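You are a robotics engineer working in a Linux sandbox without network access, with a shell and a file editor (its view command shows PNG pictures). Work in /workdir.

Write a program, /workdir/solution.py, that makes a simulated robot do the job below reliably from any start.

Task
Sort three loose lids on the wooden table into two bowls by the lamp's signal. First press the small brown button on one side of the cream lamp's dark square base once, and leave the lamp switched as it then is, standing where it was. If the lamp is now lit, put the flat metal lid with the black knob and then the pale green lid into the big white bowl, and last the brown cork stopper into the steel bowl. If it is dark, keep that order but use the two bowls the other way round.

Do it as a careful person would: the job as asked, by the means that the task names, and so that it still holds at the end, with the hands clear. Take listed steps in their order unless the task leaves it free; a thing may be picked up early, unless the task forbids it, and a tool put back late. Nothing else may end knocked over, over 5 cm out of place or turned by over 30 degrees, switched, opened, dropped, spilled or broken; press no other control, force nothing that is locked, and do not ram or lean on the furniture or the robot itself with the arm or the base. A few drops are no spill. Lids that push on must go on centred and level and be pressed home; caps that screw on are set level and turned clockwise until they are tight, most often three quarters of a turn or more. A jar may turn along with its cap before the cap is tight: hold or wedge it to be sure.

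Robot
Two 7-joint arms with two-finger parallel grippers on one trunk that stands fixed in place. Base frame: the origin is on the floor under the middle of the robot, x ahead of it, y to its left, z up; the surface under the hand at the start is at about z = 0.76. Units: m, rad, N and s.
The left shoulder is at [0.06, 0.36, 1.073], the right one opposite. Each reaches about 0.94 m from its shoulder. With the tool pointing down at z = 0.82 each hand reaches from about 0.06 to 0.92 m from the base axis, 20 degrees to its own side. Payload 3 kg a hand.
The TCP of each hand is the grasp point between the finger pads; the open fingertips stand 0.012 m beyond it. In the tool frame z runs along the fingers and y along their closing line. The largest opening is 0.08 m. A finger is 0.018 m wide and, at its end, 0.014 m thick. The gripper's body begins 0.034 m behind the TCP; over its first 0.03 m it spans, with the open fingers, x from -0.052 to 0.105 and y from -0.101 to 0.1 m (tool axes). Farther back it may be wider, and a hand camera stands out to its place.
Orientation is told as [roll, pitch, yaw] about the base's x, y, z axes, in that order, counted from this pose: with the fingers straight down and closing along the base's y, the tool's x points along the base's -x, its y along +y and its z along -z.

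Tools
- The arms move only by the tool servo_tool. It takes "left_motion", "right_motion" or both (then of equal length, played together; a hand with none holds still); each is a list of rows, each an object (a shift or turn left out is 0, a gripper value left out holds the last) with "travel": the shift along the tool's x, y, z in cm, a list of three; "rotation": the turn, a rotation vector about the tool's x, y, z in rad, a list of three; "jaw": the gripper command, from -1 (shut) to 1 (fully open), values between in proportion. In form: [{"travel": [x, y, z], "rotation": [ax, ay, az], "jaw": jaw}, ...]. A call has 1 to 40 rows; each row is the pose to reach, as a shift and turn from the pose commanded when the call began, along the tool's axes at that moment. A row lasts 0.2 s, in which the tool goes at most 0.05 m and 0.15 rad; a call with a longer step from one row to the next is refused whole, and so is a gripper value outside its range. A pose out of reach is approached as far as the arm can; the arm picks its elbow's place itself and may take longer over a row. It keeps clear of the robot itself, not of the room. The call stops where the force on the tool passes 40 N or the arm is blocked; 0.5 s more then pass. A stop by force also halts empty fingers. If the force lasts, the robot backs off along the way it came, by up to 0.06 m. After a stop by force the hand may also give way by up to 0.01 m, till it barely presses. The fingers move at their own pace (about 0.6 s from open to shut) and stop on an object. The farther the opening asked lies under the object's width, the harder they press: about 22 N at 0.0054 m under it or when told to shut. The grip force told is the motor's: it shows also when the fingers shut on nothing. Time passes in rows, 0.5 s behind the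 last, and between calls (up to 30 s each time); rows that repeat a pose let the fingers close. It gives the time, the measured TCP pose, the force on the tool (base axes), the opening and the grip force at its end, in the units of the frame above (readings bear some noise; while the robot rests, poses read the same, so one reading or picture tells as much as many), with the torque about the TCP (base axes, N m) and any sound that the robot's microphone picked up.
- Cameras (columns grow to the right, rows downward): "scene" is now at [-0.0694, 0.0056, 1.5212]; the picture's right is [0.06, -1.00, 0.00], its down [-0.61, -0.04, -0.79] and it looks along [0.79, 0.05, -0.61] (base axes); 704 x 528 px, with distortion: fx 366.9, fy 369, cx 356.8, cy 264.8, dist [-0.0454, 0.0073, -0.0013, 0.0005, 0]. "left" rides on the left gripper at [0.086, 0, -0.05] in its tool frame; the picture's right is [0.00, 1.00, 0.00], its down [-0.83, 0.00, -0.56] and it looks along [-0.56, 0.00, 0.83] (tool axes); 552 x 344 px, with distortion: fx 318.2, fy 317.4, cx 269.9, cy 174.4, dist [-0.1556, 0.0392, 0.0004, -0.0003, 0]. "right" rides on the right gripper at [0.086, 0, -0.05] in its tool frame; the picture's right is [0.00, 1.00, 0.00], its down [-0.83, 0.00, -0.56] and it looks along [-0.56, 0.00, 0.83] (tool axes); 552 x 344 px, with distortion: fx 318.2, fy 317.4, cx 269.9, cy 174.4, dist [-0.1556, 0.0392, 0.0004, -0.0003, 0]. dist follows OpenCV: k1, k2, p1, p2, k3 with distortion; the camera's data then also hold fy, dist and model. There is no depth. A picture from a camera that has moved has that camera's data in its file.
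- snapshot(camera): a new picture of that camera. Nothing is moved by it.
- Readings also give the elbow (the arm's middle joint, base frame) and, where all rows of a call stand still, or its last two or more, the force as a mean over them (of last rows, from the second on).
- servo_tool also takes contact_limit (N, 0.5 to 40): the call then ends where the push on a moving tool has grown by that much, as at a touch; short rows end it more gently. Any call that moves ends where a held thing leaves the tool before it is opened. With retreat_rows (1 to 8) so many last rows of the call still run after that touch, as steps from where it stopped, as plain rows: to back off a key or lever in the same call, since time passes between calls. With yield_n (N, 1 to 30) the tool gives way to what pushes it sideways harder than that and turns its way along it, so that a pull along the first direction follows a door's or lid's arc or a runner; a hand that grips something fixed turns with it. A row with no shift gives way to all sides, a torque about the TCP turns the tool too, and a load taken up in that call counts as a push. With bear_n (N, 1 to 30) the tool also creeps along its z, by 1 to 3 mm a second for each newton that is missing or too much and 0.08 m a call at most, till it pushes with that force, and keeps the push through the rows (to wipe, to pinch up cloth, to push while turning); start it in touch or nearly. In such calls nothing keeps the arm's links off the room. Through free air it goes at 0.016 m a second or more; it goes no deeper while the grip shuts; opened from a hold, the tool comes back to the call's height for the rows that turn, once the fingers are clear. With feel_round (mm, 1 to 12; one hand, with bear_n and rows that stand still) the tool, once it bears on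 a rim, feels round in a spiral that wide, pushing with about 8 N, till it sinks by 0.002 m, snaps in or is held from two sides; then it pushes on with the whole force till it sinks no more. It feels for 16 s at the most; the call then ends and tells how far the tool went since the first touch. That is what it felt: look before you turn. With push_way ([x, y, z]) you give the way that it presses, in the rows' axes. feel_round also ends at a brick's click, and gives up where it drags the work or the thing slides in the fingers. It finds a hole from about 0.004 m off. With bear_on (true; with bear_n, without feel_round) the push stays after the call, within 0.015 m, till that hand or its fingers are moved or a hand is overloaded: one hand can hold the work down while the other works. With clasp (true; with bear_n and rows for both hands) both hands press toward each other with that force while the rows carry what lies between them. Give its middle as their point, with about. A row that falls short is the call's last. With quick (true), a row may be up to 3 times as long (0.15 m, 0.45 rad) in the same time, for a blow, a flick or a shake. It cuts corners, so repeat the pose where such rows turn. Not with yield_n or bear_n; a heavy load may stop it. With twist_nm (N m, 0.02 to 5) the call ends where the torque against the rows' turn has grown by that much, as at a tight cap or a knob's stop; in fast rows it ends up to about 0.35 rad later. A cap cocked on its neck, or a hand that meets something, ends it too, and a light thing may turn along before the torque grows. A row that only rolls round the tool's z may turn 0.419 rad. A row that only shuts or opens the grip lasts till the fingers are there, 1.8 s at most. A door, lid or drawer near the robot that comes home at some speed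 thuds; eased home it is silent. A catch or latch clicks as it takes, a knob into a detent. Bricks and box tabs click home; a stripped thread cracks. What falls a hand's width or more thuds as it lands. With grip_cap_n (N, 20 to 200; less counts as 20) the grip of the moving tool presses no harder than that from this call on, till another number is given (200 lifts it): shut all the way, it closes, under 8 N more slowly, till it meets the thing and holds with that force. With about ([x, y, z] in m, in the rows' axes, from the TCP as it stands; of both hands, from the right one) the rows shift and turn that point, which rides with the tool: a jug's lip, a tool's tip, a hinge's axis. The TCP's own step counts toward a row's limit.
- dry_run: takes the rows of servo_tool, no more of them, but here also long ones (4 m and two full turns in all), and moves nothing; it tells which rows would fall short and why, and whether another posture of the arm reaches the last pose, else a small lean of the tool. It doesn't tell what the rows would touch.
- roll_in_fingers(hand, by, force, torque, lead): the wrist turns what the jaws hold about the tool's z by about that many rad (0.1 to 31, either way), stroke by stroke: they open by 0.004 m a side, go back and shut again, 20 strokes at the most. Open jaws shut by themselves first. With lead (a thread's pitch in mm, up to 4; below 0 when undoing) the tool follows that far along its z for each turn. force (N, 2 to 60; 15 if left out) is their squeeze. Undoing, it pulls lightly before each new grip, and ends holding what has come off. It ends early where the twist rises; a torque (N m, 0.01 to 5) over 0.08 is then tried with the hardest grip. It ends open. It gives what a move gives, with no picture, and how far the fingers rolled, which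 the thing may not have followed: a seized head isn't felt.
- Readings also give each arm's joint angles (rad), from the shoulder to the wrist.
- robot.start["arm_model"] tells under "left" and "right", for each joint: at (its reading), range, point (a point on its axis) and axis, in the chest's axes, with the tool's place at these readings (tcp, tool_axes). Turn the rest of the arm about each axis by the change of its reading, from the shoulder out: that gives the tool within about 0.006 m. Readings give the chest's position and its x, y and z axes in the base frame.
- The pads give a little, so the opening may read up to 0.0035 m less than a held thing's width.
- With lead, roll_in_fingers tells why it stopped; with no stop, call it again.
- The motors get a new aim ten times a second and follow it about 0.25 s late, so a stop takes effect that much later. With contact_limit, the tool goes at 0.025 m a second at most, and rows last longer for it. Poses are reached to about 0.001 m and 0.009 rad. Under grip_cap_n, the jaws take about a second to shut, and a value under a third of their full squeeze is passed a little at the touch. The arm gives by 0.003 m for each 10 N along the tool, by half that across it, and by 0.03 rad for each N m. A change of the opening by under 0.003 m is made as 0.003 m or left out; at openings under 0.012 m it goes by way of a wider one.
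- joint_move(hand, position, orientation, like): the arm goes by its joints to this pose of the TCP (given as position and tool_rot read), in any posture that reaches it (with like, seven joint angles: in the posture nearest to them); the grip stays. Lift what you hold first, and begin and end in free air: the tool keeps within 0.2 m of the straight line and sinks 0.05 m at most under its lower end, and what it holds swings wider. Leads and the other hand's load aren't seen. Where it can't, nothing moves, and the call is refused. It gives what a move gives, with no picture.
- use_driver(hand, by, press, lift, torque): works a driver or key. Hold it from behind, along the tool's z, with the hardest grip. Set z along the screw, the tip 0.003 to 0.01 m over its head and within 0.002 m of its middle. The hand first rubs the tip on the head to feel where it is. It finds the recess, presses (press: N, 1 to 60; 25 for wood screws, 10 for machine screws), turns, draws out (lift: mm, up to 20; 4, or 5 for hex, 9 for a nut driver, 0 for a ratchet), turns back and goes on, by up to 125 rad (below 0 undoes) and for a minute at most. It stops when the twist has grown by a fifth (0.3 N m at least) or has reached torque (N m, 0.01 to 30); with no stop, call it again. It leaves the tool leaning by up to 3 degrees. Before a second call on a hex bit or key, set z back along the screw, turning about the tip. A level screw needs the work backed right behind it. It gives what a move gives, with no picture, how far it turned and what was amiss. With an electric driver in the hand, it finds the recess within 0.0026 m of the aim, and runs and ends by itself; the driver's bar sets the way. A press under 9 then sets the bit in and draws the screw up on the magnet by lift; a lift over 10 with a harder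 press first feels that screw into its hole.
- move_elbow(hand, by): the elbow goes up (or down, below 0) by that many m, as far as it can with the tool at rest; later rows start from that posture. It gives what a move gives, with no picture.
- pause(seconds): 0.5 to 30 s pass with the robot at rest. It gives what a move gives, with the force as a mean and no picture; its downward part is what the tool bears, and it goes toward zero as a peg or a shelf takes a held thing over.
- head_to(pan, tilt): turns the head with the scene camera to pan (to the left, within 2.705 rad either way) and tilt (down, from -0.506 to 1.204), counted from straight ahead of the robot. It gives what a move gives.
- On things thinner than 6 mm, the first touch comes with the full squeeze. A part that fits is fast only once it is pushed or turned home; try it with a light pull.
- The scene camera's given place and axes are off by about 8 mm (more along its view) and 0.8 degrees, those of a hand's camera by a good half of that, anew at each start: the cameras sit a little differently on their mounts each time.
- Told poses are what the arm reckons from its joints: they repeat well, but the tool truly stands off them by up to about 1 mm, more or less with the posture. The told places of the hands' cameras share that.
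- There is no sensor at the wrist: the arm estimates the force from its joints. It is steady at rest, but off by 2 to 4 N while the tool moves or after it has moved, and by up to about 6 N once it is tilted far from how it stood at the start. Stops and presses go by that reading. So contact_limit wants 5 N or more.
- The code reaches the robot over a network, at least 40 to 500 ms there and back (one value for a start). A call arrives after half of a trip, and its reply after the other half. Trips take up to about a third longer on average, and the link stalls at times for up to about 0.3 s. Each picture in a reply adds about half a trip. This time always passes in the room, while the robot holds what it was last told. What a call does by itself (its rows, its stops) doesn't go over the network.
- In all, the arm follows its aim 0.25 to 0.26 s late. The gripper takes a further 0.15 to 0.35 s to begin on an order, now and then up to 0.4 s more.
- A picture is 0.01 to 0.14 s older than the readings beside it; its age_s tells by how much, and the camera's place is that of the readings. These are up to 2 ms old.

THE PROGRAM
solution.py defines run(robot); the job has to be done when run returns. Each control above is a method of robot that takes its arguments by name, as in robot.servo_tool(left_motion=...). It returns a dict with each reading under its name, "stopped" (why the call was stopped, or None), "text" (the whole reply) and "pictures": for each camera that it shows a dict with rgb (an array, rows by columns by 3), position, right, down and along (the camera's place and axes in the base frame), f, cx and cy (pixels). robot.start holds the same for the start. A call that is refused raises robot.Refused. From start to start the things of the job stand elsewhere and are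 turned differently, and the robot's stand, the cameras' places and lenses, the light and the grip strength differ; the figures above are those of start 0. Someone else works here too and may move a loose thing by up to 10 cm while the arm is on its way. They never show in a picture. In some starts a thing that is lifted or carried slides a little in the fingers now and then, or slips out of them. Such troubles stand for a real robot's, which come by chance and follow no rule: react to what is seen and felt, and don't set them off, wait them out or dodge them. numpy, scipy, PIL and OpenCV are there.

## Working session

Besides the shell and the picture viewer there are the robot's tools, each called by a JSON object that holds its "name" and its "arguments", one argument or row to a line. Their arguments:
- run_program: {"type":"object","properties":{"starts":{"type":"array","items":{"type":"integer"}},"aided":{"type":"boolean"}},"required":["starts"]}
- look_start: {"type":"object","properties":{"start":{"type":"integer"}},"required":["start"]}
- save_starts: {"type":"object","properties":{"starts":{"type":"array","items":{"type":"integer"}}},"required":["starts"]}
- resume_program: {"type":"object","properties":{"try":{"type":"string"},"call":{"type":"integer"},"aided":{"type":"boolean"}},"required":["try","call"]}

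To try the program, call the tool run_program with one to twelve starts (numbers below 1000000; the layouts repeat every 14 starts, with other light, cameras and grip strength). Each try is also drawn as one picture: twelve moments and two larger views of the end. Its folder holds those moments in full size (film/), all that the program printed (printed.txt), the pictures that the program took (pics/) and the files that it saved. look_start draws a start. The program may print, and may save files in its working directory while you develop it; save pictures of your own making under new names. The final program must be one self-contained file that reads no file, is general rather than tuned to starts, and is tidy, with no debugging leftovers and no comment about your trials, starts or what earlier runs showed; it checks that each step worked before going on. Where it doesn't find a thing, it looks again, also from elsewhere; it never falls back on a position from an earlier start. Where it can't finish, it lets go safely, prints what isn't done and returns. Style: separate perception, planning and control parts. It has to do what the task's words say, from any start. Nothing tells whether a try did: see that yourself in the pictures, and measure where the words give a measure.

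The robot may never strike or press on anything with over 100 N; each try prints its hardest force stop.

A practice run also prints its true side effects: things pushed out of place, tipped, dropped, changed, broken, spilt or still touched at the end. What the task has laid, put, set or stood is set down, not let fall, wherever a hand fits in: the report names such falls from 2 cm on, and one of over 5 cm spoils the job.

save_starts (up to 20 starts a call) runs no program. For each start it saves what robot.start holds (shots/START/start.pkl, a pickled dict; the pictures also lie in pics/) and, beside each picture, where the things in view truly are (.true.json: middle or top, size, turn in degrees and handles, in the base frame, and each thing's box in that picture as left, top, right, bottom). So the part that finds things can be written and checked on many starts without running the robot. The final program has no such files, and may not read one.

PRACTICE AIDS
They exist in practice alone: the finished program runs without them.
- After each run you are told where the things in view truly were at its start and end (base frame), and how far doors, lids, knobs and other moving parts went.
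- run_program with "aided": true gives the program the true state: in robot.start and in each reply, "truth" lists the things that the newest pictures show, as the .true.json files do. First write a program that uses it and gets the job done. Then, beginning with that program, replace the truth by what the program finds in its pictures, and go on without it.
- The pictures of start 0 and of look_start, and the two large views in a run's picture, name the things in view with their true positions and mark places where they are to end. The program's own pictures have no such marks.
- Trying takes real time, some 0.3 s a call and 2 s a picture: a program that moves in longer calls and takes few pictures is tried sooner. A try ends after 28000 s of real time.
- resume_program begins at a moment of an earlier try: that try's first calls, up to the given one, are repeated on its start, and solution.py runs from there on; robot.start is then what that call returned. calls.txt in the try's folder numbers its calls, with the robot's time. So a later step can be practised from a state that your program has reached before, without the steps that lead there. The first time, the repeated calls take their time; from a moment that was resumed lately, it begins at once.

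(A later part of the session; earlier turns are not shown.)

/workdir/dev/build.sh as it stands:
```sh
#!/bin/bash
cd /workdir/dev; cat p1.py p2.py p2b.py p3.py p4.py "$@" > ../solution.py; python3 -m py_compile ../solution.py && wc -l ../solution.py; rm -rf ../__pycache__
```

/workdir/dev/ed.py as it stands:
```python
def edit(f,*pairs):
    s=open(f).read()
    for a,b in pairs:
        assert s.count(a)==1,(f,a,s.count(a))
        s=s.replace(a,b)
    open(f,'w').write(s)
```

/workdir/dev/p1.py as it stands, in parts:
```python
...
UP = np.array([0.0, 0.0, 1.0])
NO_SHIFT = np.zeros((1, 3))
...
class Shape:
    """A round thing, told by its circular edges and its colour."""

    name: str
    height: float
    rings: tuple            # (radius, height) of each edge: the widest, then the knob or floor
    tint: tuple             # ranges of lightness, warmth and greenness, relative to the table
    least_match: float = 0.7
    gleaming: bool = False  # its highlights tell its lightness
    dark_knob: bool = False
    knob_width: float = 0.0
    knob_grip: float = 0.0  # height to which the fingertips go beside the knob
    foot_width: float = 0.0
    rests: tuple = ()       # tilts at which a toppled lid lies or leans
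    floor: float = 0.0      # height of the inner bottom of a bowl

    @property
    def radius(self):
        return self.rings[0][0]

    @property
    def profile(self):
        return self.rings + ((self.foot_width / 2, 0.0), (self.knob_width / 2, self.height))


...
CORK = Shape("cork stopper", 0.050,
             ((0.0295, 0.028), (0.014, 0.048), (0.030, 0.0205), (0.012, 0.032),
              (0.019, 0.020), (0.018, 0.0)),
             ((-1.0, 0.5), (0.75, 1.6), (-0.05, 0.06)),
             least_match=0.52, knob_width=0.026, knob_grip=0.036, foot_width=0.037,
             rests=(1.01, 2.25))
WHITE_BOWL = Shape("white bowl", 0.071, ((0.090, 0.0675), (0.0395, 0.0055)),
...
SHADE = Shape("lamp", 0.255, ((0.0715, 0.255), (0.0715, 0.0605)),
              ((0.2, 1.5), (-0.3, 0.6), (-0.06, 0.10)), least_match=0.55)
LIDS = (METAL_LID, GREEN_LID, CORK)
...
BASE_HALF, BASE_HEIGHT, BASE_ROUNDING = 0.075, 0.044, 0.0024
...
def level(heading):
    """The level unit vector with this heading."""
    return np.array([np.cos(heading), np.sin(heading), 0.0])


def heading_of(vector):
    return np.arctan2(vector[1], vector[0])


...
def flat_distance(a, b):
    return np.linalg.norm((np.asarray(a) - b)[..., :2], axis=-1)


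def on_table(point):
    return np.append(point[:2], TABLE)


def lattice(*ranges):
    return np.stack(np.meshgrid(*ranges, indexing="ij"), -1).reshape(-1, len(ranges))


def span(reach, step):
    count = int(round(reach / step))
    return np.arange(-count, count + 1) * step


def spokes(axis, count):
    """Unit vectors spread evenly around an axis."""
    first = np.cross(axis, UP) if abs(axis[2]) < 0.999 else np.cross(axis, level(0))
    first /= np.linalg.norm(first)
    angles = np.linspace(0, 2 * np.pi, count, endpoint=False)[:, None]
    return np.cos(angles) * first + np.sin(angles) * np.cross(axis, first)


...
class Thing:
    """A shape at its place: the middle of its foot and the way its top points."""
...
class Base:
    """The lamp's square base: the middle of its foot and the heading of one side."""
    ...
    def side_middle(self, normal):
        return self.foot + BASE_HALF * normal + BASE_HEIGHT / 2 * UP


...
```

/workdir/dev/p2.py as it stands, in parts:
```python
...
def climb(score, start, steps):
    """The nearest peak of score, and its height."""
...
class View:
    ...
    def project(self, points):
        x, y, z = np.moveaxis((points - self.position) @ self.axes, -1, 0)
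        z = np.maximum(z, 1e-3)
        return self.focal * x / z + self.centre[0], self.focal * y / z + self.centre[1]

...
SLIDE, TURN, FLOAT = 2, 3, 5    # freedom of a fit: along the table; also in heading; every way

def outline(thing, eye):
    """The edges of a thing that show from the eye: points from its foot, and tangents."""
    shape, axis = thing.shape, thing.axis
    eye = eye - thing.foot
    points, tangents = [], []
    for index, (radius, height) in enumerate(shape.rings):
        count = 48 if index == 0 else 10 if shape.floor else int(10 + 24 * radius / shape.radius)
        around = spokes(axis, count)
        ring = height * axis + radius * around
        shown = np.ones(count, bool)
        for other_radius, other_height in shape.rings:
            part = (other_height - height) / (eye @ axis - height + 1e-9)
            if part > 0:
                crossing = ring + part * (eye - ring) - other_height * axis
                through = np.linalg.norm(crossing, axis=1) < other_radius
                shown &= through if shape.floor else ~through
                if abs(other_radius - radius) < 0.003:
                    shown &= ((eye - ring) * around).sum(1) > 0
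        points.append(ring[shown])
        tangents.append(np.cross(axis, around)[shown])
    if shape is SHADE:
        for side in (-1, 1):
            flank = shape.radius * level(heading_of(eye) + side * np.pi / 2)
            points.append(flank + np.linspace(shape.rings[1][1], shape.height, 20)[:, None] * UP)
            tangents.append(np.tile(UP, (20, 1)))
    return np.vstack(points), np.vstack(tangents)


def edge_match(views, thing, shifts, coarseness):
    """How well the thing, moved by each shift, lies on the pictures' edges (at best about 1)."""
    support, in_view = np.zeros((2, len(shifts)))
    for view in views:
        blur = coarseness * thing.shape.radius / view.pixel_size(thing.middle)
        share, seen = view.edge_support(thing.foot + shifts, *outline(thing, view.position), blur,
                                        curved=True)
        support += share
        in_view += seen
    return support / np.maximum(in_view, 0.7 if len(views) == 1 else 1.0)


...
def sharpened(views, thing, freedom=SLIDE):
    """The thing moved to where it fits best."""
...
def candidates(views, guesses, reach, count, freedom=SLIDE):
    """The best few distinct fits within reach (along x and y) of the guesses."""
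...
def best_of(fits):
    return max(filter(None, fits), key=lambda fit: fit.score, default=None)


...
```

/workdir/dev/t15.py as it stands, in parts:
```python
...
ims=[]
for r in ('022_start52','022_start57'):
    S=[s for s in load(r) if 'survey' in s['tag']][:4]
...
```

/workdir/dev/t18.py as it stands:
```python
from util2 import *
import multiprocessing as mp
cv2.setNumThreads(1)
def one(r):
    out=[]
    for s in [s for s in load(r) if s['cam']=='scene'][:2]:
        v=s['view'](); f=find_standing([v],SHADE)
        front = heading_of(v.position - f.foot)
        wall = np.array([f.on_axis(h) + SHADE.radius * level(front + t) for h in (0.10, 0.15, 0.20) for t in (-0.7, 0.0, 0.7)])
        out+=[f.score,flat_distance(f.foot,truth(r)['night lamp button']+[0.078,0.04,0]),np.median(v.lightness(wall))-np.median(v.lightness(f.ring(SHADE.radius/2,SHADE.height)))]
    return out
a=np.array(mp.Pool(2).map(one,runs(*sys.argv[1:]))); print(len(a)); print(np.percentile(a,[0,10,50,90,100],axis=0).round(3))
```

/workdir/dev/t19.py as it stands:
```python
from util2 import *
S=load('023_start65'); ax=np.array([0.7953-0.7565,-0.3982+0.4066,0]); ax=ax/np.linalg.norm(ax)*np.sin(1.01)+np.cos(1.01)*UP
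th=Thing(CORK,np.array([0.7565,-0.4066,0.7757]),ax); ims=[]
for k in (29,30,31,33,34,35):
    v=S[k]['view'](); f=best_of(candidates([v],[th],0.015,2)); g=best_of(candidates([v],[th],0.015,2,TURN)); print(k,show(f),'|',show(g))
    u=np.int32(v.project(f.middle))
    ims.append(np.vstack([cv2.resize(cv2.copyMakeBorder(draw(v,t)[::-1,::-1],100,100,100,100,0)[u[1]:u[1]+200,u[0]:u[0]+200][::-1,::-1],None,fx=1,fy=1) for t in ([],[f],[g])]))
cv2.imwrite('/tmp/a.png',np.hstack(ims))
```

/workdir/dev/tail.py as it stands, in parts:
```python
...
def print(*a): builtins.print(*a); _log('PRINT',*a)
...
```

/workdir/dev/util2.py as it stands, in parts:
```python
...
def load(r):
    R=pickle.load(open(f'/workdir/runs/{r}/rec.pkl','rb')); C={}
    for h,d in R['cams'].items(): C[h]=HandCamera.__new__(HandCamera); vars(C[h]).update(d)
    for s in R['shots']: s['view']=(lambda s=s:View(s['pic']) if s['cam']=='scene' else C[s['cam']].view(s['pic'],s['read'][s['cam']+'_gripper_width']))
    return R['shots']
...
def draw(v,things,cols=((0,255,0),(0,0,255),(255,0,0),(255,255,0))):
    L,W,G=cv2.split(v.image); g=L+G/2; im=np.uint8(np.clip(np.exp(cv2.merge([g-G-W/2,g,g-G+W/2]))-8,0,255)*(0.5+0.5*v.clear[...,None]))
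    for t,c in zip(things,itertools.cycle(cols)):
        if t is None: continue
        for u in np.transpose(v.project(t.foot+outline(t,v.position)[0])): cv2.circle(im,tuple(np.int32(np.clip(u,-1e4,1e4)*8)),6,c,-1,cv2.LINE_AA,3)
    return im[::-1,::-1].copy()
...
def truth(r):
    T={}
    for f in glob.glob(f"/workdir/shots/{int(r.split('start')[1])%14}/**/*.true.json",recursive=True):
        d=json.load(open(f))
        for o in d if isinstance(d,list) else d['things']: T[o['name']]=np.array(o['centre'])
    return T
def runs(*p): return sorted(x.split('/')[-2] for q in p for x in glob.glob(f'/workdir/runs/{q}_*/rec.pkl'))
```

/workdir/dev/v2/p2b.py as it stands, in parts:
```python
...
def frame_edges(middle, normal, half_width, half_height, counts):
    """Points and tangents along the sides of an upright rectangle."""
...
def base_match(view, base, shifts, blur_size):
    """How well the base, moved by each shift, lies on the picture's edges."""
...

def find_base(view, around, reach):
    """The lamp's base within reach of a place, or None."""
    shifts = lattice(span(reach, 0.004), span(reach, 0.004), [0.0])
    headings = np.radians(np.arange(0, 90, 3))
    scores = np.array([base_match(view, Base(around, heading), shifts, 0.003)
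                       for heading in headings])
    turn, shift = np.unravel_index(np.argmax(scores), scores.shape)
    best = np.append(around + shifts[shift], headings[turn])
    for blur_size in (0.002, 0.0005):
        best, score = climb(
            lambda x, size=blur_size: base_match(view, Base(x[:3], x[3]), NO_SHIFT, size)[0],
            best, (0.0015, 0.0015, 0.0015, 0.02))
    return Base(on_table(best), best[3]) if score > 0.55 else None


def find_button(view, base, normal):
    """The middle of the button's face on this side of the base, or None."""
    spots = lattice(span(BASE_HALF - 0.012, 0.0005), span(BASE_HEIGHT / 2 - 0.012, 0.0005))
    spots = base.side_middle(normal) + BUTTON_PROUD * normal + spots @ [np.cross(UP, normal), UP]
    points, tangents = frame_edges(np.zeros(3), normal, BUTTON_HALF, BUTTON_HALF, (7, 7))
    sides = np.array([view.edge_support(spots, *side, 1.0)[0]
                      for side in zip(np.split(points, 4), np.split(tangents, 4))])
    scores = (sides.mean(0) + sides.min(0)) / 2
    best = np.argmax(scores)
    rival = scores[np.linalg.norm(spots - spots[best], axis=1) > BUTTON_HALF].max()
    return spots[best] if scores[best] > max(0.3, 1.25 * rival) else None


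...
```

View /tmp/a.png

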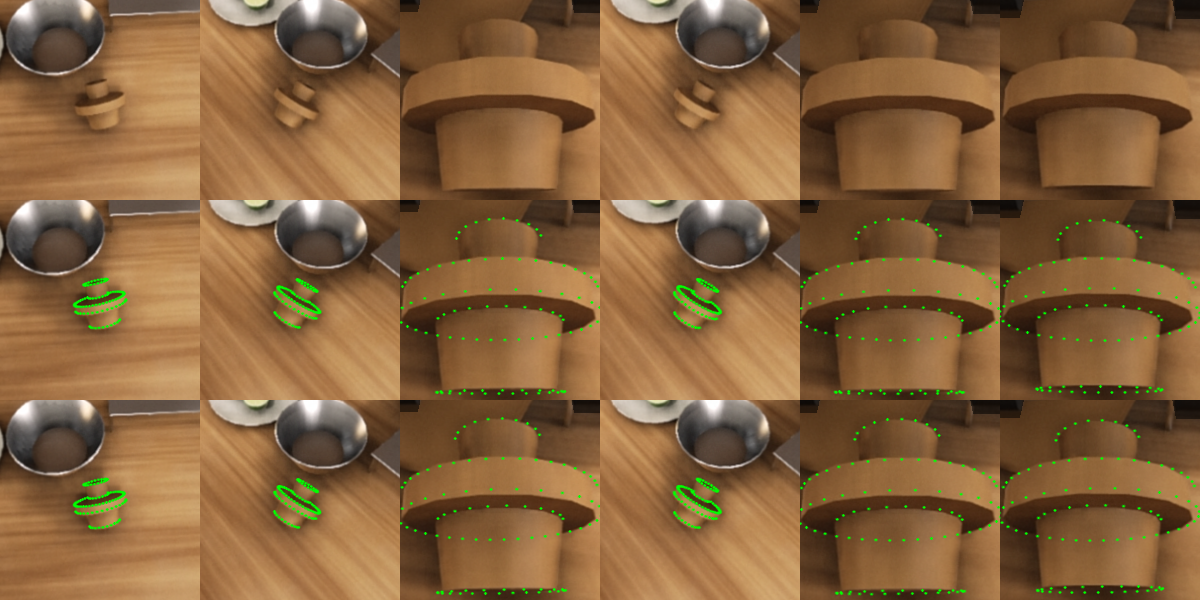

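```bash
cd /workdir && sed -n '/SNAP 6 /,/PRINT The lamp/p' runs/023_start64/log.txt | cut -c1-170; cd dev; cat > t20.py <<'E'
from util2 import *
import multiprocessing as mp, re
cv2.setNumThreads(1)
def one(r):
    S=load(r); out=[]; k=None
    for l in open(f'/workdir/runs/{r}/log.txt'):
        if l.startswith('SNAP'): k=int(l.split()[1])
        m=re.match(r'\s+(tracked pick_up|best_fit update|best_fit find_in_bowl) cork stopper (\[.*\]) tilt (\d+) score (\S+)',l)
        if m and int(m[3])<8:
            th=Thing(CORK,np.array(eval(m[2]))); t=time.process_time(); v=S[k]['view']()
            f=best_of(candidates([v],[th],0.015,2,FLOAT if 'bowl' in m[1] else SLIDE)); out.append((m[1],float(m[4]),f.score,1000*flat_distance(f.foot,th.foot),time.process_time()-t))
    return out
res=sum(mp.Pool(2).map(one,runs(*sys.argv[1:])),[])
for n in sorted({o[0] for o in res}):
    a=np.array([o[1:] for o in res if o[0]==n]); print(n,len(a),'old new shift cpu'); print(np.percentile(a,[0,10,50,100],axis=0).round(2))
E
python3 - <<'E'
from ed import edit
s=open('p2.py').read()
a=s.index('def outline(thing, eye):'); b=s.index('def edge_match(')
s=s[:a]+'''def unhidden(thing, points, eye):
    """Which points the thing itself leaves in sight of the eye; all are counted from its foot."""
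    shape, axis = thing.shape, thing.axis
    rays = (eye - points) / np.linalg.norm(eye)
    shown = np.ones(len(points), bool)
    for radius, height in shape.rings:
        ahead = (height - points @ axis) / (rays @ axis + 1e-9)
        through = np.linalg.norm(points + ahead[:, None] * rays - height * axis, axis=1) < radius
        shown &= (ahead < 1e-5) | (through if shape.floor else ~through)
    probes = points + shape.radius * np.array([0.1, 0.3, 0.6, 1.0, 1.4])[:, None, None] * rays
    along = probes @ axis
    out_squared = (probes ** 2).sum(-1) - along ** 2
    for (top_radius, top), (low_radius, low) in shape.walls:
        inside = (low < along) & (along < top) & (out_squared < min(top_radius, low_radius) ** 2)
        shown &= ~inside.any(0)
    return shown


def outline(thing, eye):
    """The edges of a thing that show from the eye: points from its foot, and tangents."""
    shape, axis = thing.shape, thing.axis
    eye = eye - thing.foot
    quarter_turn = np.cross(axis, np.eye(3))
    points, tangents = [], []
    for index, (radius, height) in enumerate(shape.rings):
        count = 48 if index == 0 else 10 if shape.floor else int(10 + 24 * radius / shape.radius)
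        around = spokes(axis, count)
        points.append(height * axis + radius * around)
        tangents.append(around @ quarter_turn)
    aside = eye @ quarter_turn / np.linalg.norm(eye)
    slant = np.linalg.norm(aside) + 1e-9
    for wall, side in itertools.product(shape.walls, (-aside / slant, aside / slant)):
        top, low = (height * axis + radius * side for radius, height in wall)
        length = np.linalg.norm(top - low)
        count = int(12 * slant * length / shape.radius)
        points.append(np.linspace(low, top, count + 2)[1:-1])
        tangents.append(np.tile((top - low) / length, (count, 1)))
    points, tangents = np.vstack(points), np.vstack(tangents)
    shown = unhidden(thing, points, eye)
    return points[shown], tangents[shown]


'''+s[b:]
open('p2.py','w').write(s)
edit('p1.py',
('''    least_match: float = 0.7
''','''    least_match: float = 0.7
    joined: tuple = ()      # the upper and the lower ring of each straight wall, by number
'''),
('''    @property
    def profile(self):
''','''    @property
    def walls(self):
        return [(self.rings[upper], self.rings[lower]) for upper, lower in self.joined]

    @property
    def profile(self):
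'''),
('''             least_match=0.52, knob_width=0.026, knob_grip=0.036, foot_width=0.037,
             rests=(1.01, 2.25))''','''             least_match=0.52, joined=((0, 2), (1, 3), (4, 5)),
             knob_width=0.026, knob_grip=0.036, foot_width=0.037, rests=(1.01, 2.25))'''),
('least_match=0.55)','least_match=0.55, joined=((0, 1),))'))
E
python3 t19.py; python3 t20.py 022 023; python3 t18.py 022 023
```

```text
SNAP 6 left survey/look_from
l t 41.3 switch_lamp/locate_button/look_from/travel [0.4848, 0.3146, 1.0894] [-1.4, 2.4, 0.3] 0.0801 0.1 q [0.2, -0.4, -0.1, 2.4, -0.0, 1.1, 0.0] 
SNAP 7 left switch_lamp/locate_button/look_from
   find_base note_base Base(foot=array([0.71582163, 0.27668111, 0.76      ]), heading=np.float64(-0.004520093622341944)) cpu 0.3
l t 45.6 switch_lamp/locate_button/look_from/travel [0.5266, 0.278, 0.8824] [-3.2, 2.2, 1.7] 0.0801 0.0 q [-0.2, 0.1, 0.2, 2.5, -1.5, 0.0, 1.5] 
SNAP 8 left switch_lamp/locate_button/look_from
   find_base note_base Base(foot=array([0.71836726, 0.2739849 , 0.76      ]), heading=np.float64(1.4871786894856693)) cpu 0.1
   find_button locate_button [0.6352 0.2393 0.783 ] cpu 0.0
   plan_press press at [0.6082, 0.1915, 0.7881] yaw -15 lean 33 cpu 0.0
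l t 48.7 switch_lamp/press [0.5581, 0.1963, 0.8234] [0.0, 1.4, 0.6] 0.0801 0.0 q [-0.6, 0.6, 0.7, 2.3, -2.2, 0.3, 1.9] 
SNAP 9 left switch_lamp/press
   find_button press [0.6351 0.2378 0.7825] cpu 0.0
l t 52.4 switch_lamp/press [0.6039, 0.1898, 0.7919] [-1.7, 2.4, 3.9] 0.0801 0.0 q [-0.6, 0.8, 0.8, 2.2, -2.2, 0.4, 1.7] 
l t 55.5 switch_lamp/press [0.6047, 0.1903, 0.7919] [-0.5, 2.9, 1.8] 0.0801 0.0 q [-0.6, 0.8, 0.8, 2.2, -2.2, 0.4, 1.7] 
l t 58.0 switch_lamp/press [0.5389, 0.1968, 0.8881] [-0.7, 2.1, 1.9] 0.0801 0.0 q [-0.8, 0.3, 0.9, 2.4, -2.0, 0.2, 1.7] 
l t 60.5 switch_lamp/read_lamp/rest/rest/rise [0.5387, 0.1968, 1.0004] [0.0, 3.0, 0.3] 0.0801 0.0 q [-1.6, 0.4, 1.8, 2.6, -1.3, 0.3, 1.1] 
l t 65.2 switch_lamp/read_lamp/rest/rest [0.2995, 0.6206, 1.0983] [-0.5, 1.9, 2.0] 0.0801 0.0 q [-2.6, 1.3, 2.2, 2.5, -0.9, 1.7, 0.0] 
JOINT_MOVE
l t 71.4 switch_lamp/read_lamp/rest/rest [0.3002, 0.6204, 1.1002] [-0.1, 2.1, 3.4] 0.0801 0.1 q [-0.2, -0.7, -0.5, 2.6, -0.4, 1.3, -0.5] 
SNAP 10 scene switch_lamp/read_lamp
   is_lit read_lamp False cpu 0.0
l t 77.0 switch_lamp/locate_button/look_from/travel [0.4913, 0.3029, 1.0907] [-2.4, 2.7, 1.3] 0.0801 0.1 q [0.2, -0.4, -0.0, 2.4, -0.0, 1.1, 0.0] 
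SNAP 11 left switch_lamp/locate_button/look_from
   find_base note_base Base(foot=array([0.71416198, 0.27752139, 0.76      ]), heading=np.float64(-0.007486095129308265)) cpu 0.4
l t 81.5 switch_lamp/locate_button/look_from/travel [0.5242, 0.2793, 0.8826] [-2.2, 1.4, 3.5] 0.0801 0.1 q [-0.3, 0.1, 0.2, 2.6, -1.5, 0.0, 1.5] 
SNAP 12 left switch_lamp/locate_button/look_from
   find_base note_base Base(foot=array([0.72017211, 0.27734523, 0.76      ]), heading=np.float64(-0.007262560432652044)) cpu 0.1
   find_button locate_button [0.6399 0.2379 0.7815] cpu 0.0
   plan_press press at [0.6167, 0.1882, 0.7866] yaw -10 lean 33 cpu 0.0
l t 84.6 switch_lamp/press [0.5668, 0.1891, 0.8212] [-1.1, 1.8, 0.7] 0.0801 0.0 q [-0.4, 0.5, 0.6, 2.3, -2.2, 0.3, 2.0] 
SNAP 13 left switch_lamp/press
   find_button press [0.6399 0.2379 0.7815] cpu 0.0
l t 88.3 switch_lamp/press [0.6124, 0.187, 0.7913] [-2.4, 2.6, 1.7] 0.0801 0.1 q [-0.5, 0.7, 0.7, 2.1, -2.1, 0.4, 1.8] 
   HEARD click
l t 90.5 switch_lamp/press [0.6127, 0.1887, 0.791] [-0.4, 1.0, 2.8] 0.0801 0.1 q [-0.5, 0.7, 0.7, 2.1, -2.1, 0.4, 1.8] 
l t 93.0 switch_lamp/press [0.5462, 0.1889, 0.8867] [-0.5, 0.5, -0.2] 0.0801 0.1 q [-0.7, 0.3, 0.9, 2.4, -1.9, 0.2, 1.8] 
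l t 95.1 switch_lamp/read_lamp/rest/rest/rise [0.5459, 0.1888, 1.0001] [-2.3, 0.6, 1.4] 0.0801 0.0 q [-0.2, -0.1, 0.5, 2.7, -0.3, 0.0, 0.4] 
l t 99.8 switch_lamp/read_lamp/rest/rest [0.2986, 0.6196, 1.0991] [-1.7, 0.1, 0.8] 0.0801 0.0 q [-0.4, -0.7, -0.4, 2.6, -0.3, 1.2, -0.6] 
SNAP 14 scene switch_lamp/read_lamp
   is_lit read_lamp True cpu 0.0
PRINT The lamp is now lit.
29 cork stopper c [ 0.7805 -0.3993  0.789 ] bot 0.760 tilt 58 head 12 score 0.64 | cork stopper c [ 0.7804 -0.3994  0.789 ] bot 0.760 tilt 58 head 13 score 0.66
30 cork stopper c [ 0.7785 -0.3998  0.789 ] bot 0.760 tilt 58 head 12 score 0.58 | cork stopper c [ 0.7788 -0.3994  0.789 ] bot 0.760 tilt 58 head 11 score 0.59
31 cork stopper c [ 0.7778 -0.4018  0.789 ] bot 0.760 tilt 58 head 12 score 0.56 | cork stopper c [ 0.7776 -0.402   0.789 ] bot 0.760 tilt 58 head 13 score 0.59
33 cork stopper c [ 0.7792 -0.3994  0.789 ] bot 0.760 tilt 58 head 12 score 0.61 | cork stopper c [ 0.7792 -0.3993  0.789 ] bot 0.760 tilt 58 head 12 score 0.61
34 cork stopper c [ 0.7781 -0.4011  0.789 ] bot 0.760 tilt 58 head 12 score 0.58 | cork stopper c [ 0.7778 -0.4016  0.789 ] bot 0.760 tilt 58 head 14 score 0.61
35 cork stopper c [ 0.7772 -0.4017  0.789 ] bot 0.760 tilt 58 head 12 score 0.63 | cork stopper c [ 0.7772 -0.4017  0.789 ] bot 0.760 tilt 58 head 13 score 0.64
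best_fit find_in_bowl 23 old new shift cpu
[[0.89 0.91 0.04 0.29]
 [1.09 1.09 0.06 0.32]
 [1.12 1.12 0.5  0.35]
 [1.16 1.16 3.34 0.5 ]]
best_fit update 76 old new shift cpu
[[0.6  0.53 0.   0.11]
 [0.68 0.63 0.05 0.11]
 [0.8  0.77 0.1  0.13]
 [0.97 0.98 0.87 0.17]]
tracked pick_up 49 old new shift cpu
[[0.84 0.83 0.   0.14]
 [0.86 0.86 0.03 0.14]
 [0.95 0.95 0.04 0.16]
 [1.09 1.08 0.13 0.2 ]]
24
[[ 0.88   0.002 -0.098  0.869  0.002 -0.061]
 [ 0.918  0.005 -0.074  0.926  0.004  0.247]
 [ 0.992  0.012 -0.061  1.014  0.012  0.286]
 [ 1.04   0.027 -0.052  1.053  0.029  0.307]
 [ 1.058  0.036 -0.037  1.089  0.037  0.317]]
```

View /tmp/a.png

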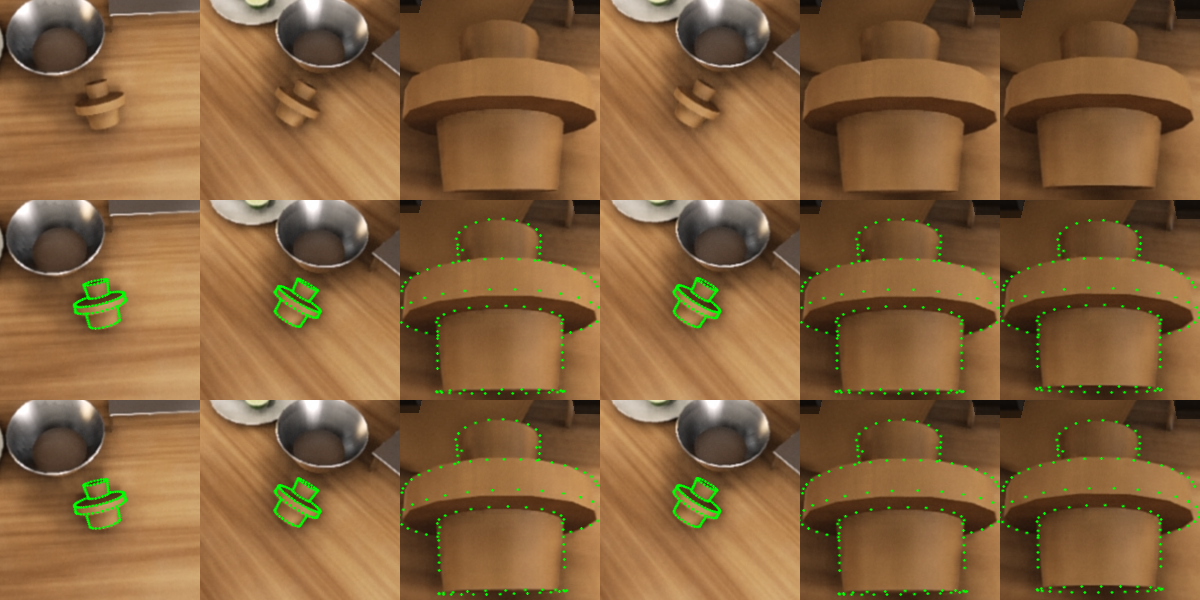

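```bash
cd /workdir/dev; cat > t21.py <<'E'
from util2 import *
S=load('023_start64'); v=S[8]['view'](); im=draw(v,[])[::-1,::-1].copy(); im=np.uint8(255*(im/255)**0.6)
around=np.array([0.71582163, 0.27668111, 0.76])
shifts = lattice(span(0.02, 0.004), span(0.02, 0.004), [0.0]); headings = np.radians(np.arange(0, 90, 3))
print(np.array([base_match(v, Base(around, h), shifts, 0.003) for h in headings]).max(1).round(2))
for x,c in (([0.71836726, 0.2739849 , 0.76,1.487],(0,0,255)),([0.72,0.278,0.76,0],(0,255,0))):
    for b in (0.002,0.0005):
        x,s=climb(lambda x: base_match(v, Base(x[:3], x[3]), NO_SHIFT, b)[0],x,(0.0015, 0.0015, 0.0015, 0.02)); print(x,s)
    B=Base(x[:3],x[3])
    for n in B.normals:
        if n[0]>0.5: continue
        e,_=frame_edges(B.side_middle(n)-BASE_ROUNDING*n,n,BASE_HALF-0.4*BASE_ROUNDING,BASE_HEIGHT/2,(16,12))
        if n[0]>-0.5: e=e[e[:,2]>B.foot[2]+0.043]
        for u in np.transpose(v.project(e)): cv2.circle(im,tuple(np.int32(u*8)),8,c,-1,cv2.LINE_AA,3)
cv2.imwrite('/tmp/a.png',cv2.resize(im[::-1,::-1],None,fx=1.5,fy=1.5))
E
python3 t21.py; cd ../runs; for d in 01[469]_* 02[0-3]_*; do grep -h "find_base" $d/log.txt | sed -n 2p | sed 's/.*float64(\([^)]*\)).*/\1/' | awk '{h=$1*57.296; if(h>45)h-=90; printf "%.1f ", h}'; done
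```

```text
[0.96 0.95 0.82 0.78 0.68 0.33 0.46 0.26 0.16 0.12 0.11 0.11 0.12 0.11 0.09 0.1  0.17 0.2  0.14 0.24 0.21 0.3  0.25 0.34 0.34 0.65 0.81 0.82 0.99 0.93]
[0.7198 0.2783 0.7585 1.5719] 1.1022047996520996
[0.7198 0.2776 0.7584 1.563 ] 1.165204405784607
[0.7197 0.2782 0.7586 0.0019] 1.1026520729064941
[ 0.7197  0.2776  0.7585 -0.0082] 1.1650623083114624
-1.8 -0.7 0.2 -0.9 0.4 1.0 0.0 0.5 0.3 -0.1 0.1 0.2 0.1 0.5 -0.5 0.3 -0.4 -1.0 1.0 -0.2 -1.2 -0.1 -0.4 0.1 0.8 0.3 -0.5 0.1 0.5 -0.9 0.1 -0.7 -0.6 -0.1 0.3 0.9 0.1 0.5 0.5 0.4 -0.6 0.6 0.2 -0.1 -0.2 0.6 0.4 -4.8 -0.3 0.8 -0.1 -0.1 0.8 -0.4 -0.5 -0.2 0.2 
```

View /tmp/a.png

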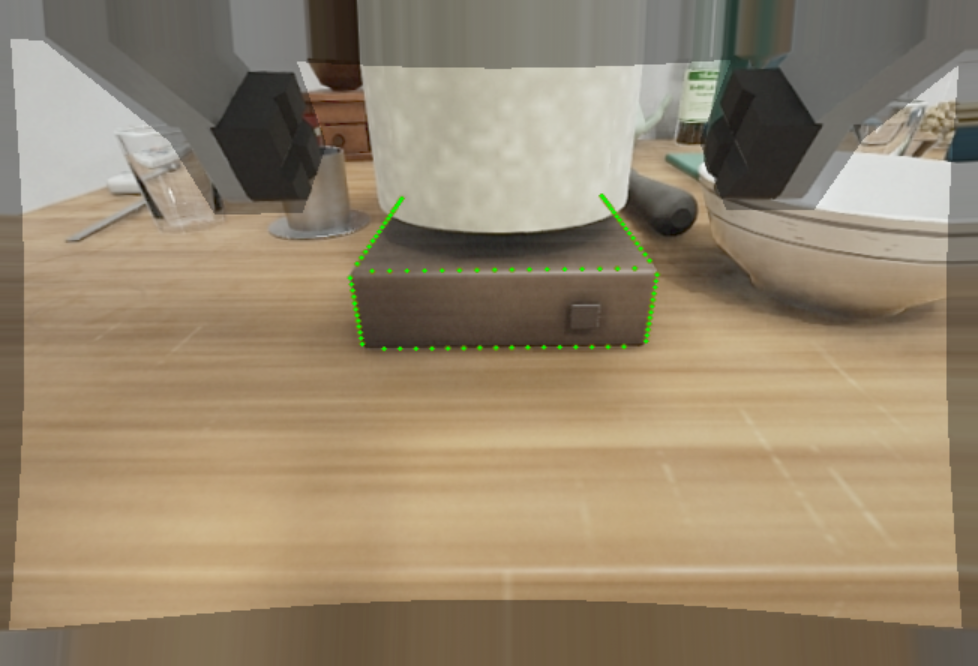

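```bash
cd /workdir/dev; python3 - <<'E'
s=open('p2b.py').read()
a=s.index('def find_base('); b=s.index('def find_button(')
s=s[:a]+'''def find_base(view, around, reach):
    """The lamp's base within reach of a place, or None."""
    def settled(place):
        for blur_size in (0.002, 0.001, 0.0005):
            place, score = climb(
                lambda x, size=blur_size: base_match(view, Base(x[:3], x[3]), NO_SHIFT, size)[0],
                place, (0.0015, 0.0015, 0.0015, 0.02))
        return place, score

    shifts = lattice(span(reach, 0.004), span(reach, 0.004), [0.0])
    headings = np.radians(np.arange(0, 90, 3))
    scores = np.array([base_match(view, Base(around, heading), shifts, 0.003)
                       for heading in headings])
    peaks = [settled(np.append(around + shifts[np.argmax(scores[k])], headings[k]))
             for k in np.argsort(-scores.max(1))[:3]]
    best, score = max(peaks, key=lambda peak: peak[1])
    return Base(on_table(best), best[3]) if score > 0.55 else None


'''+s[b:]
open('p2b.py','w').write(s)
E
cat > t22.py <<'E'
from util2 import *
import multiprocessing as mp
cv2.setNumThreads(1)
def one(r):
    S=[s for s in load(r) if s['tag'].startswith('switch_lamp') and s['cam']!='scene'][:3]; T=truth(r)['night lamp button']
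    b=find_base(S[0]['view'](),on_table(T+[0.09,0.05,0]),0.12); b=find_base(S[1]['view'](),b.foot,0.02); n=min(b.normals,key=lambda n:n[0])
    return [np.degrees(heading_of(-n)),*(1000*(find_button(S[2]['view'](),b,n)-T))]
a=np.array(mp.Pool(2).map(one,runs(*sys.argv[1:]))); print(len(a)); print(np.percentile(a,[0,10,50,90,100],axis=0).round(1))
E
python3 t22.py 014 016 022 023
cat > t23.py <<'E'
from util2 import *
import multiprocessing as mp, re
cv2.setNumThreads(1)
C=[]
def ax(t,h): return np.sin(np.radians(t))*level(np.radians(h))+np.cos(np.radians(t))*UP
S=load('023_start65')
for k in (29,30,31,33,35): C.append((S[k]['view'](),Thing(CORK,np.array([0.7565,-0.4066,0.7757]),ax(58,12)),TURN,'t'))
for r in ('020_start13','021_start7','023_start62','023_start66','022_start52','022_start58','023_start70'):
    S=load(r)
    for l in open(f'/workdir/runs/{r}/log.txt'):
        if l.startswith('SNAP'): k=int(l.split()[1])
        m=re.match(r'\s+(tracked pick_up|best_fit update|find_fallen update) cork stopper (\[.*\]) tilt (\d+) score (\S+)',l)
        if m:
            v=S[k]['view'](); t=int(m[3]); f=np.array(eval(m[2]))
            th=Thing(CORK,f) if t==0 else max((Thing(CORK,f,ax(t,h)) for h in range(0,360,4)),key=lambda th:edge_match([v],th,NO_SHIFT,0.05)[0])
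            C.append((v,th,TURN if t else SLIDE,'t' if t else m[1][:4]))
C=[(v,best_of(candidates([v],[t],0.008,2,f)),f,g) for v,t,f,g in C]
C=[(v,sharpened([v],t,FLOAT) if g in('t','trac') else t,f,g) for v,t,f,g in C]
G=np.array([c[3] for c in C]); print({g:np.round([c[1].score for c in C if c[3]==g],2) for g in set(G)})
def shape(x): return replace(CORK,rings=tuple(map(tuple,np.append(x,0).reshape(6,2))))
def sc(x):
    sh=shape(x); s=np.array([edge_match([v],replace(t,shape=sh),NO_SHIFT,0.02)[0] for v,t,f,g in C]); return np.mean([s[G==g].mean() for g in set(G)])
x=np.ravel(CORK.rings)[:-1].copy()
for it in range(3):
    for i in range(11):
        o=[x+np.eye(11)[i]*d for d in (0,-0.0005,0.0005,-0.001,0.001,-0.002,0.002)]; x=max(o,key=sc)
    C=[(v,sharpened([v],replace(t,shape=shape(x)),f),f,g) for v,t,f,g in C]; print(x,sc(x))
print({g:np.round([c[1].score for c in C if c[3]==g],2) for g in set(G)})
E
timeout 450 python3 t23.py
```

```text
44
[[-2.3 -4.1 -2.8 -1. ]
 [-0.6 -2.4 -1.9 -1. ]
 [ 0.2 -1.2 -0.4 -0.5]
 [ 0.6 -0.6  0.2  0. ]
 [ 0.9 -0.5  1.   0.5]]
{np.str_('t'): array([0.73, 0.65, 0.81, 0.64, 0.81, 0.56, 0.91, 1.12, 1.11]), np.str_('best'): array([0.69, 0.66, 0.62, 0.7 , 0.88, 0.9 , 0.92, 0.81, 0.77, 0.76, 0.69, 0.77, 0.69, 0.86, 0.88, 0.83, 0.83, 0.94, 0.65, 0.66, 0.96, 0.73, 0.69, 0.69, 0.92, 0.66, 0.89, 0.73, 0.89]), np.str_('trac'): array([0.98, 0.95, 0.88, 0.86, 0.98, 1.06, 0.97, 0.91, 0.84, 0.87, 0.99, 0.99, 0.94, 0.93])}
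[0.0295 0.028  0.014  0.048  0.03   0.02   0.012  0.032  0.019  0.02   0.0175] 0.8514410324632635
[0.0295 0.028  0.014  0.048  0.0295 0.019  0.012  0.032  0.0195 0.0205 0.0175] 0.8669266850704447
[0.0295 0.028  0.014  0.048  0.0295 0.019  0.012  0.032  0.0195 0.0205 0.0175] 0.8668111172357157
{np.str_('t'): array([0.82, 0.74, 0.78, 0.76, 0.79, 0.65, 0.9 , 1.12, 1.11]), np.str_('best'): array([0.71, 0.74, 0.65, 0.73, 0.88, 0.88, 0.92, 0.84, 0.8 , 0.78, 0.72, 0.79, 0.71, 0.85, 0.87, 0.85, 0.83, 0.93, 0.67, 0.67, 0.97, 0.73, 0.7 , 0.69, 0.92, 0.7 , 0.89, 0.76, 0.89]), np.str_('trac'): array([0.97, 0.95, 0.88, 0.94, 0.98, 1.07, 0.97, 0.9 , 0.84, 0.91, 0.99, 1.04, 0.95, 0.94])}
```

```bash
cd /workdir/dev; python3 - <<'E'
from ed import edit
edit('p1.py',('''(0.030, 0.0205), (0.012, 0.032),
              (0.019, 0.020), (0.018, 0.0)),''','''(0.0295, 0.019), (0.012, 0.032),
              (0.0195, 0.0205), (0.0175, 0.0)),'''),('foot_width=0.037,','foot_width=0.036,'))
E
python3 t19.py | cut -c1-90; timeout 400 python3 t9.py 018 020 021 2>&1 | grep -v "^   " | grep -E "BAD|cork" | cut -c1-170; python3 t17.py 0 023 | grep min
```

```text
29 cork stopper c [ 0.7806 -0.3994  0.789 ] bot 0.760 tilt 58 head 12 score 0.79 | cork st
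30 cork stopper c [ 0.779  -0.3994  0.789 ] bot 0.760 tilt 58 head 12 score 0.68 | cork st
31 cork stopper c [ 0.7784 -0.4015  0.789 ] bot 0.760 tilt 58 head 12 score 0.71 | cork st
33 cork stopper c [ 0.7794 -0.3992  0.789 ] bot 0.760 tilt 58 head 12 score 0.74 | cork st
34 cork stopper c [ 0.7784 -0.4011  0.789 ] bot 0.760 tilt 58 head 12 score 0.73 | cork st
35 cork stopper c [ 0.7777 -0.4014  0.789 ] bot 0.760 tilt 58 head 12 score 0.70 | cork st
ok  018_start11 [37, 38] [0.763, -0.472, 0.785] 0 => cork stopper c [ 0.7639 -0.4721  0.785 ] bot 0.760 tilt 0 head 0 score 0.90 13s
BAD 018_start13 [20, 21] [0.757, 0.076, 0.785] 140 => green lid c [0.7611 0.0763 0.7788] bot 0.760 tilt 140 head 69 score 1.03 5s
ok  018_start13 [26, 27] [0.842, -0.379, 0.787] 129 => cork stopper c [ 0.8407 -0.3825  0.7858] bot 0.760 tilt 129 head -120 score 0.61 13s
ok  018_start2 [39, 40] [0.688, -0.369, 0.785] 0 => cork stopper c [ 0.6904 -0.372   0.785 ] bot 0.760 tilt 0 head 0 score 0.79 13s
ok  018_start3 [40, 41] [0.88, -0.29, 0.789] 180 => cork stopper c [ 0.8822 -0.2928  0.785 ] bot 0.760 tilt 180 head 0 score 0.95 14s
ok  018_start8 [37, 38] [0.767, -0.452, 0.785] 0 => cork stopper c [ 0.765  -0.4522  0.785 ] bot 0.760 tilt 0 head 0 score 0.85 14s
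BAD 020_start1 [25, 26] [0.78, 0.225, 0.786] 144 => green lid c [0.7792 0.2268 0.7788] bot 0.760 tilt 140 head 128 score 0.89 4s
ok  020_start1 [31, 32] [0.736, -0.287, 0.785] 0 => cork stopper c [ 0.7368 -0.2886  0.785 ] bot 0.760 tilt 0 head 0 score 0.91 14s
ok  020_start11 [35, 36] [0.78, -0.423, 0.785] 0 => cork stopper c [ 0.7809 -0.4231  0.785 ] bot 0.760 tilt 0 head 0 score 0.91 14s
ok  020_start13 [34, 35] [0.855, -0.398, 0.787] 129 => cork stopper c [ 0.8547 -0.4002  0.7858] bot 0.760 tilt 129 head -120 score 0.59 14s
ok  020_start3 [36, 37] [0.783, -0.429, 0.785] 0 => cork stopper c [ 0.7837 -0.4309  0.785 ] bot 0.760 tilt 0 head 0 score 0.80 13s
ok  020_start5 [39, 40] [0.768, -0.547, 0.785] 0 => cork stopper c [ 0.7668 -0.5462  0.785 ] bot 0.760 tilt 0 head 0 score 0.78 14s
BAD 020_start7 [31, 32] [0.789, -0.32, 0.789] 20 => cork stopper c [ 0.7885 -0.3209  0.785 ] bot 0.760 tilt 180 head 0 score 0.79 13s
BAD 021_start21 [25, 26] [0.719, 0.039, 0.795] 24 => None 5s
ok  021_start21 [31, 32] [0.741, -0.34, 0.785] 180 => cork stopper c [ 0.7392 -0.3418  0.785 ] bot 0.760 tilt 180 head 0 score 0.77 13s
ok  021_start7 [34, 35] [0.786, -0.32, 0.788] 58 => cork stopper c [ 0.7845 -0.3214  0.7885] bot 0.760 tilt 58 head -158 score 0.88 14s
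phin lid min true 1.07 max false 0
teapot lid min true 1.03 max false 0.52
flask cork min true 0.79 max false 0.37
noodle bowl min true 1.04 max false 0.42
steel weighing bowl min true 0.9 max false 0.51
```

```bash
cd /workdir/dev; mkdir -p v3; cp p*.py v3/; ./build.sh; awk 'length>100{print FILENAME": "FNR": "length}' ../solution.py; grep -n -i -E "open\(|pickle|truth|debug|experiment|trial|TODO|imwrite" ../solution.py; python3 - <<'E'
import ast,re
s=open('/workdir/solution.py').read(); t=ast.parse(s); names=set()
for n in ast.walk(t):
    if isinstance(n,(ast.FunctionDef,ast.ClassDef)): names.add(n.name)
    if isinstance(n,ast.Name) and isinstance(n.ctx,ast.Store): names.add(n.id)
    if isinstance(n,ast.alias): names.add(n.asname or n.name)
print('used once:',[n for n in names if len(re.findall(r'\b'+n+r'\b',s))<2])
E
md5sum ../solution.py
```

```text
1558 ../solution.py
725:    def seen_open(self, points):
732:        return spots[self.seen_open(spots), 0].min(initial=WORK_AREA[0][1])
737:        return np.count_nonzero(low & ~self.seen_open(points))
1022:            if scene.seen_open(spot + patch).all()]
used once: []
dcca4154860567c1da23b8ce9af61b8c  ../solution.py
```

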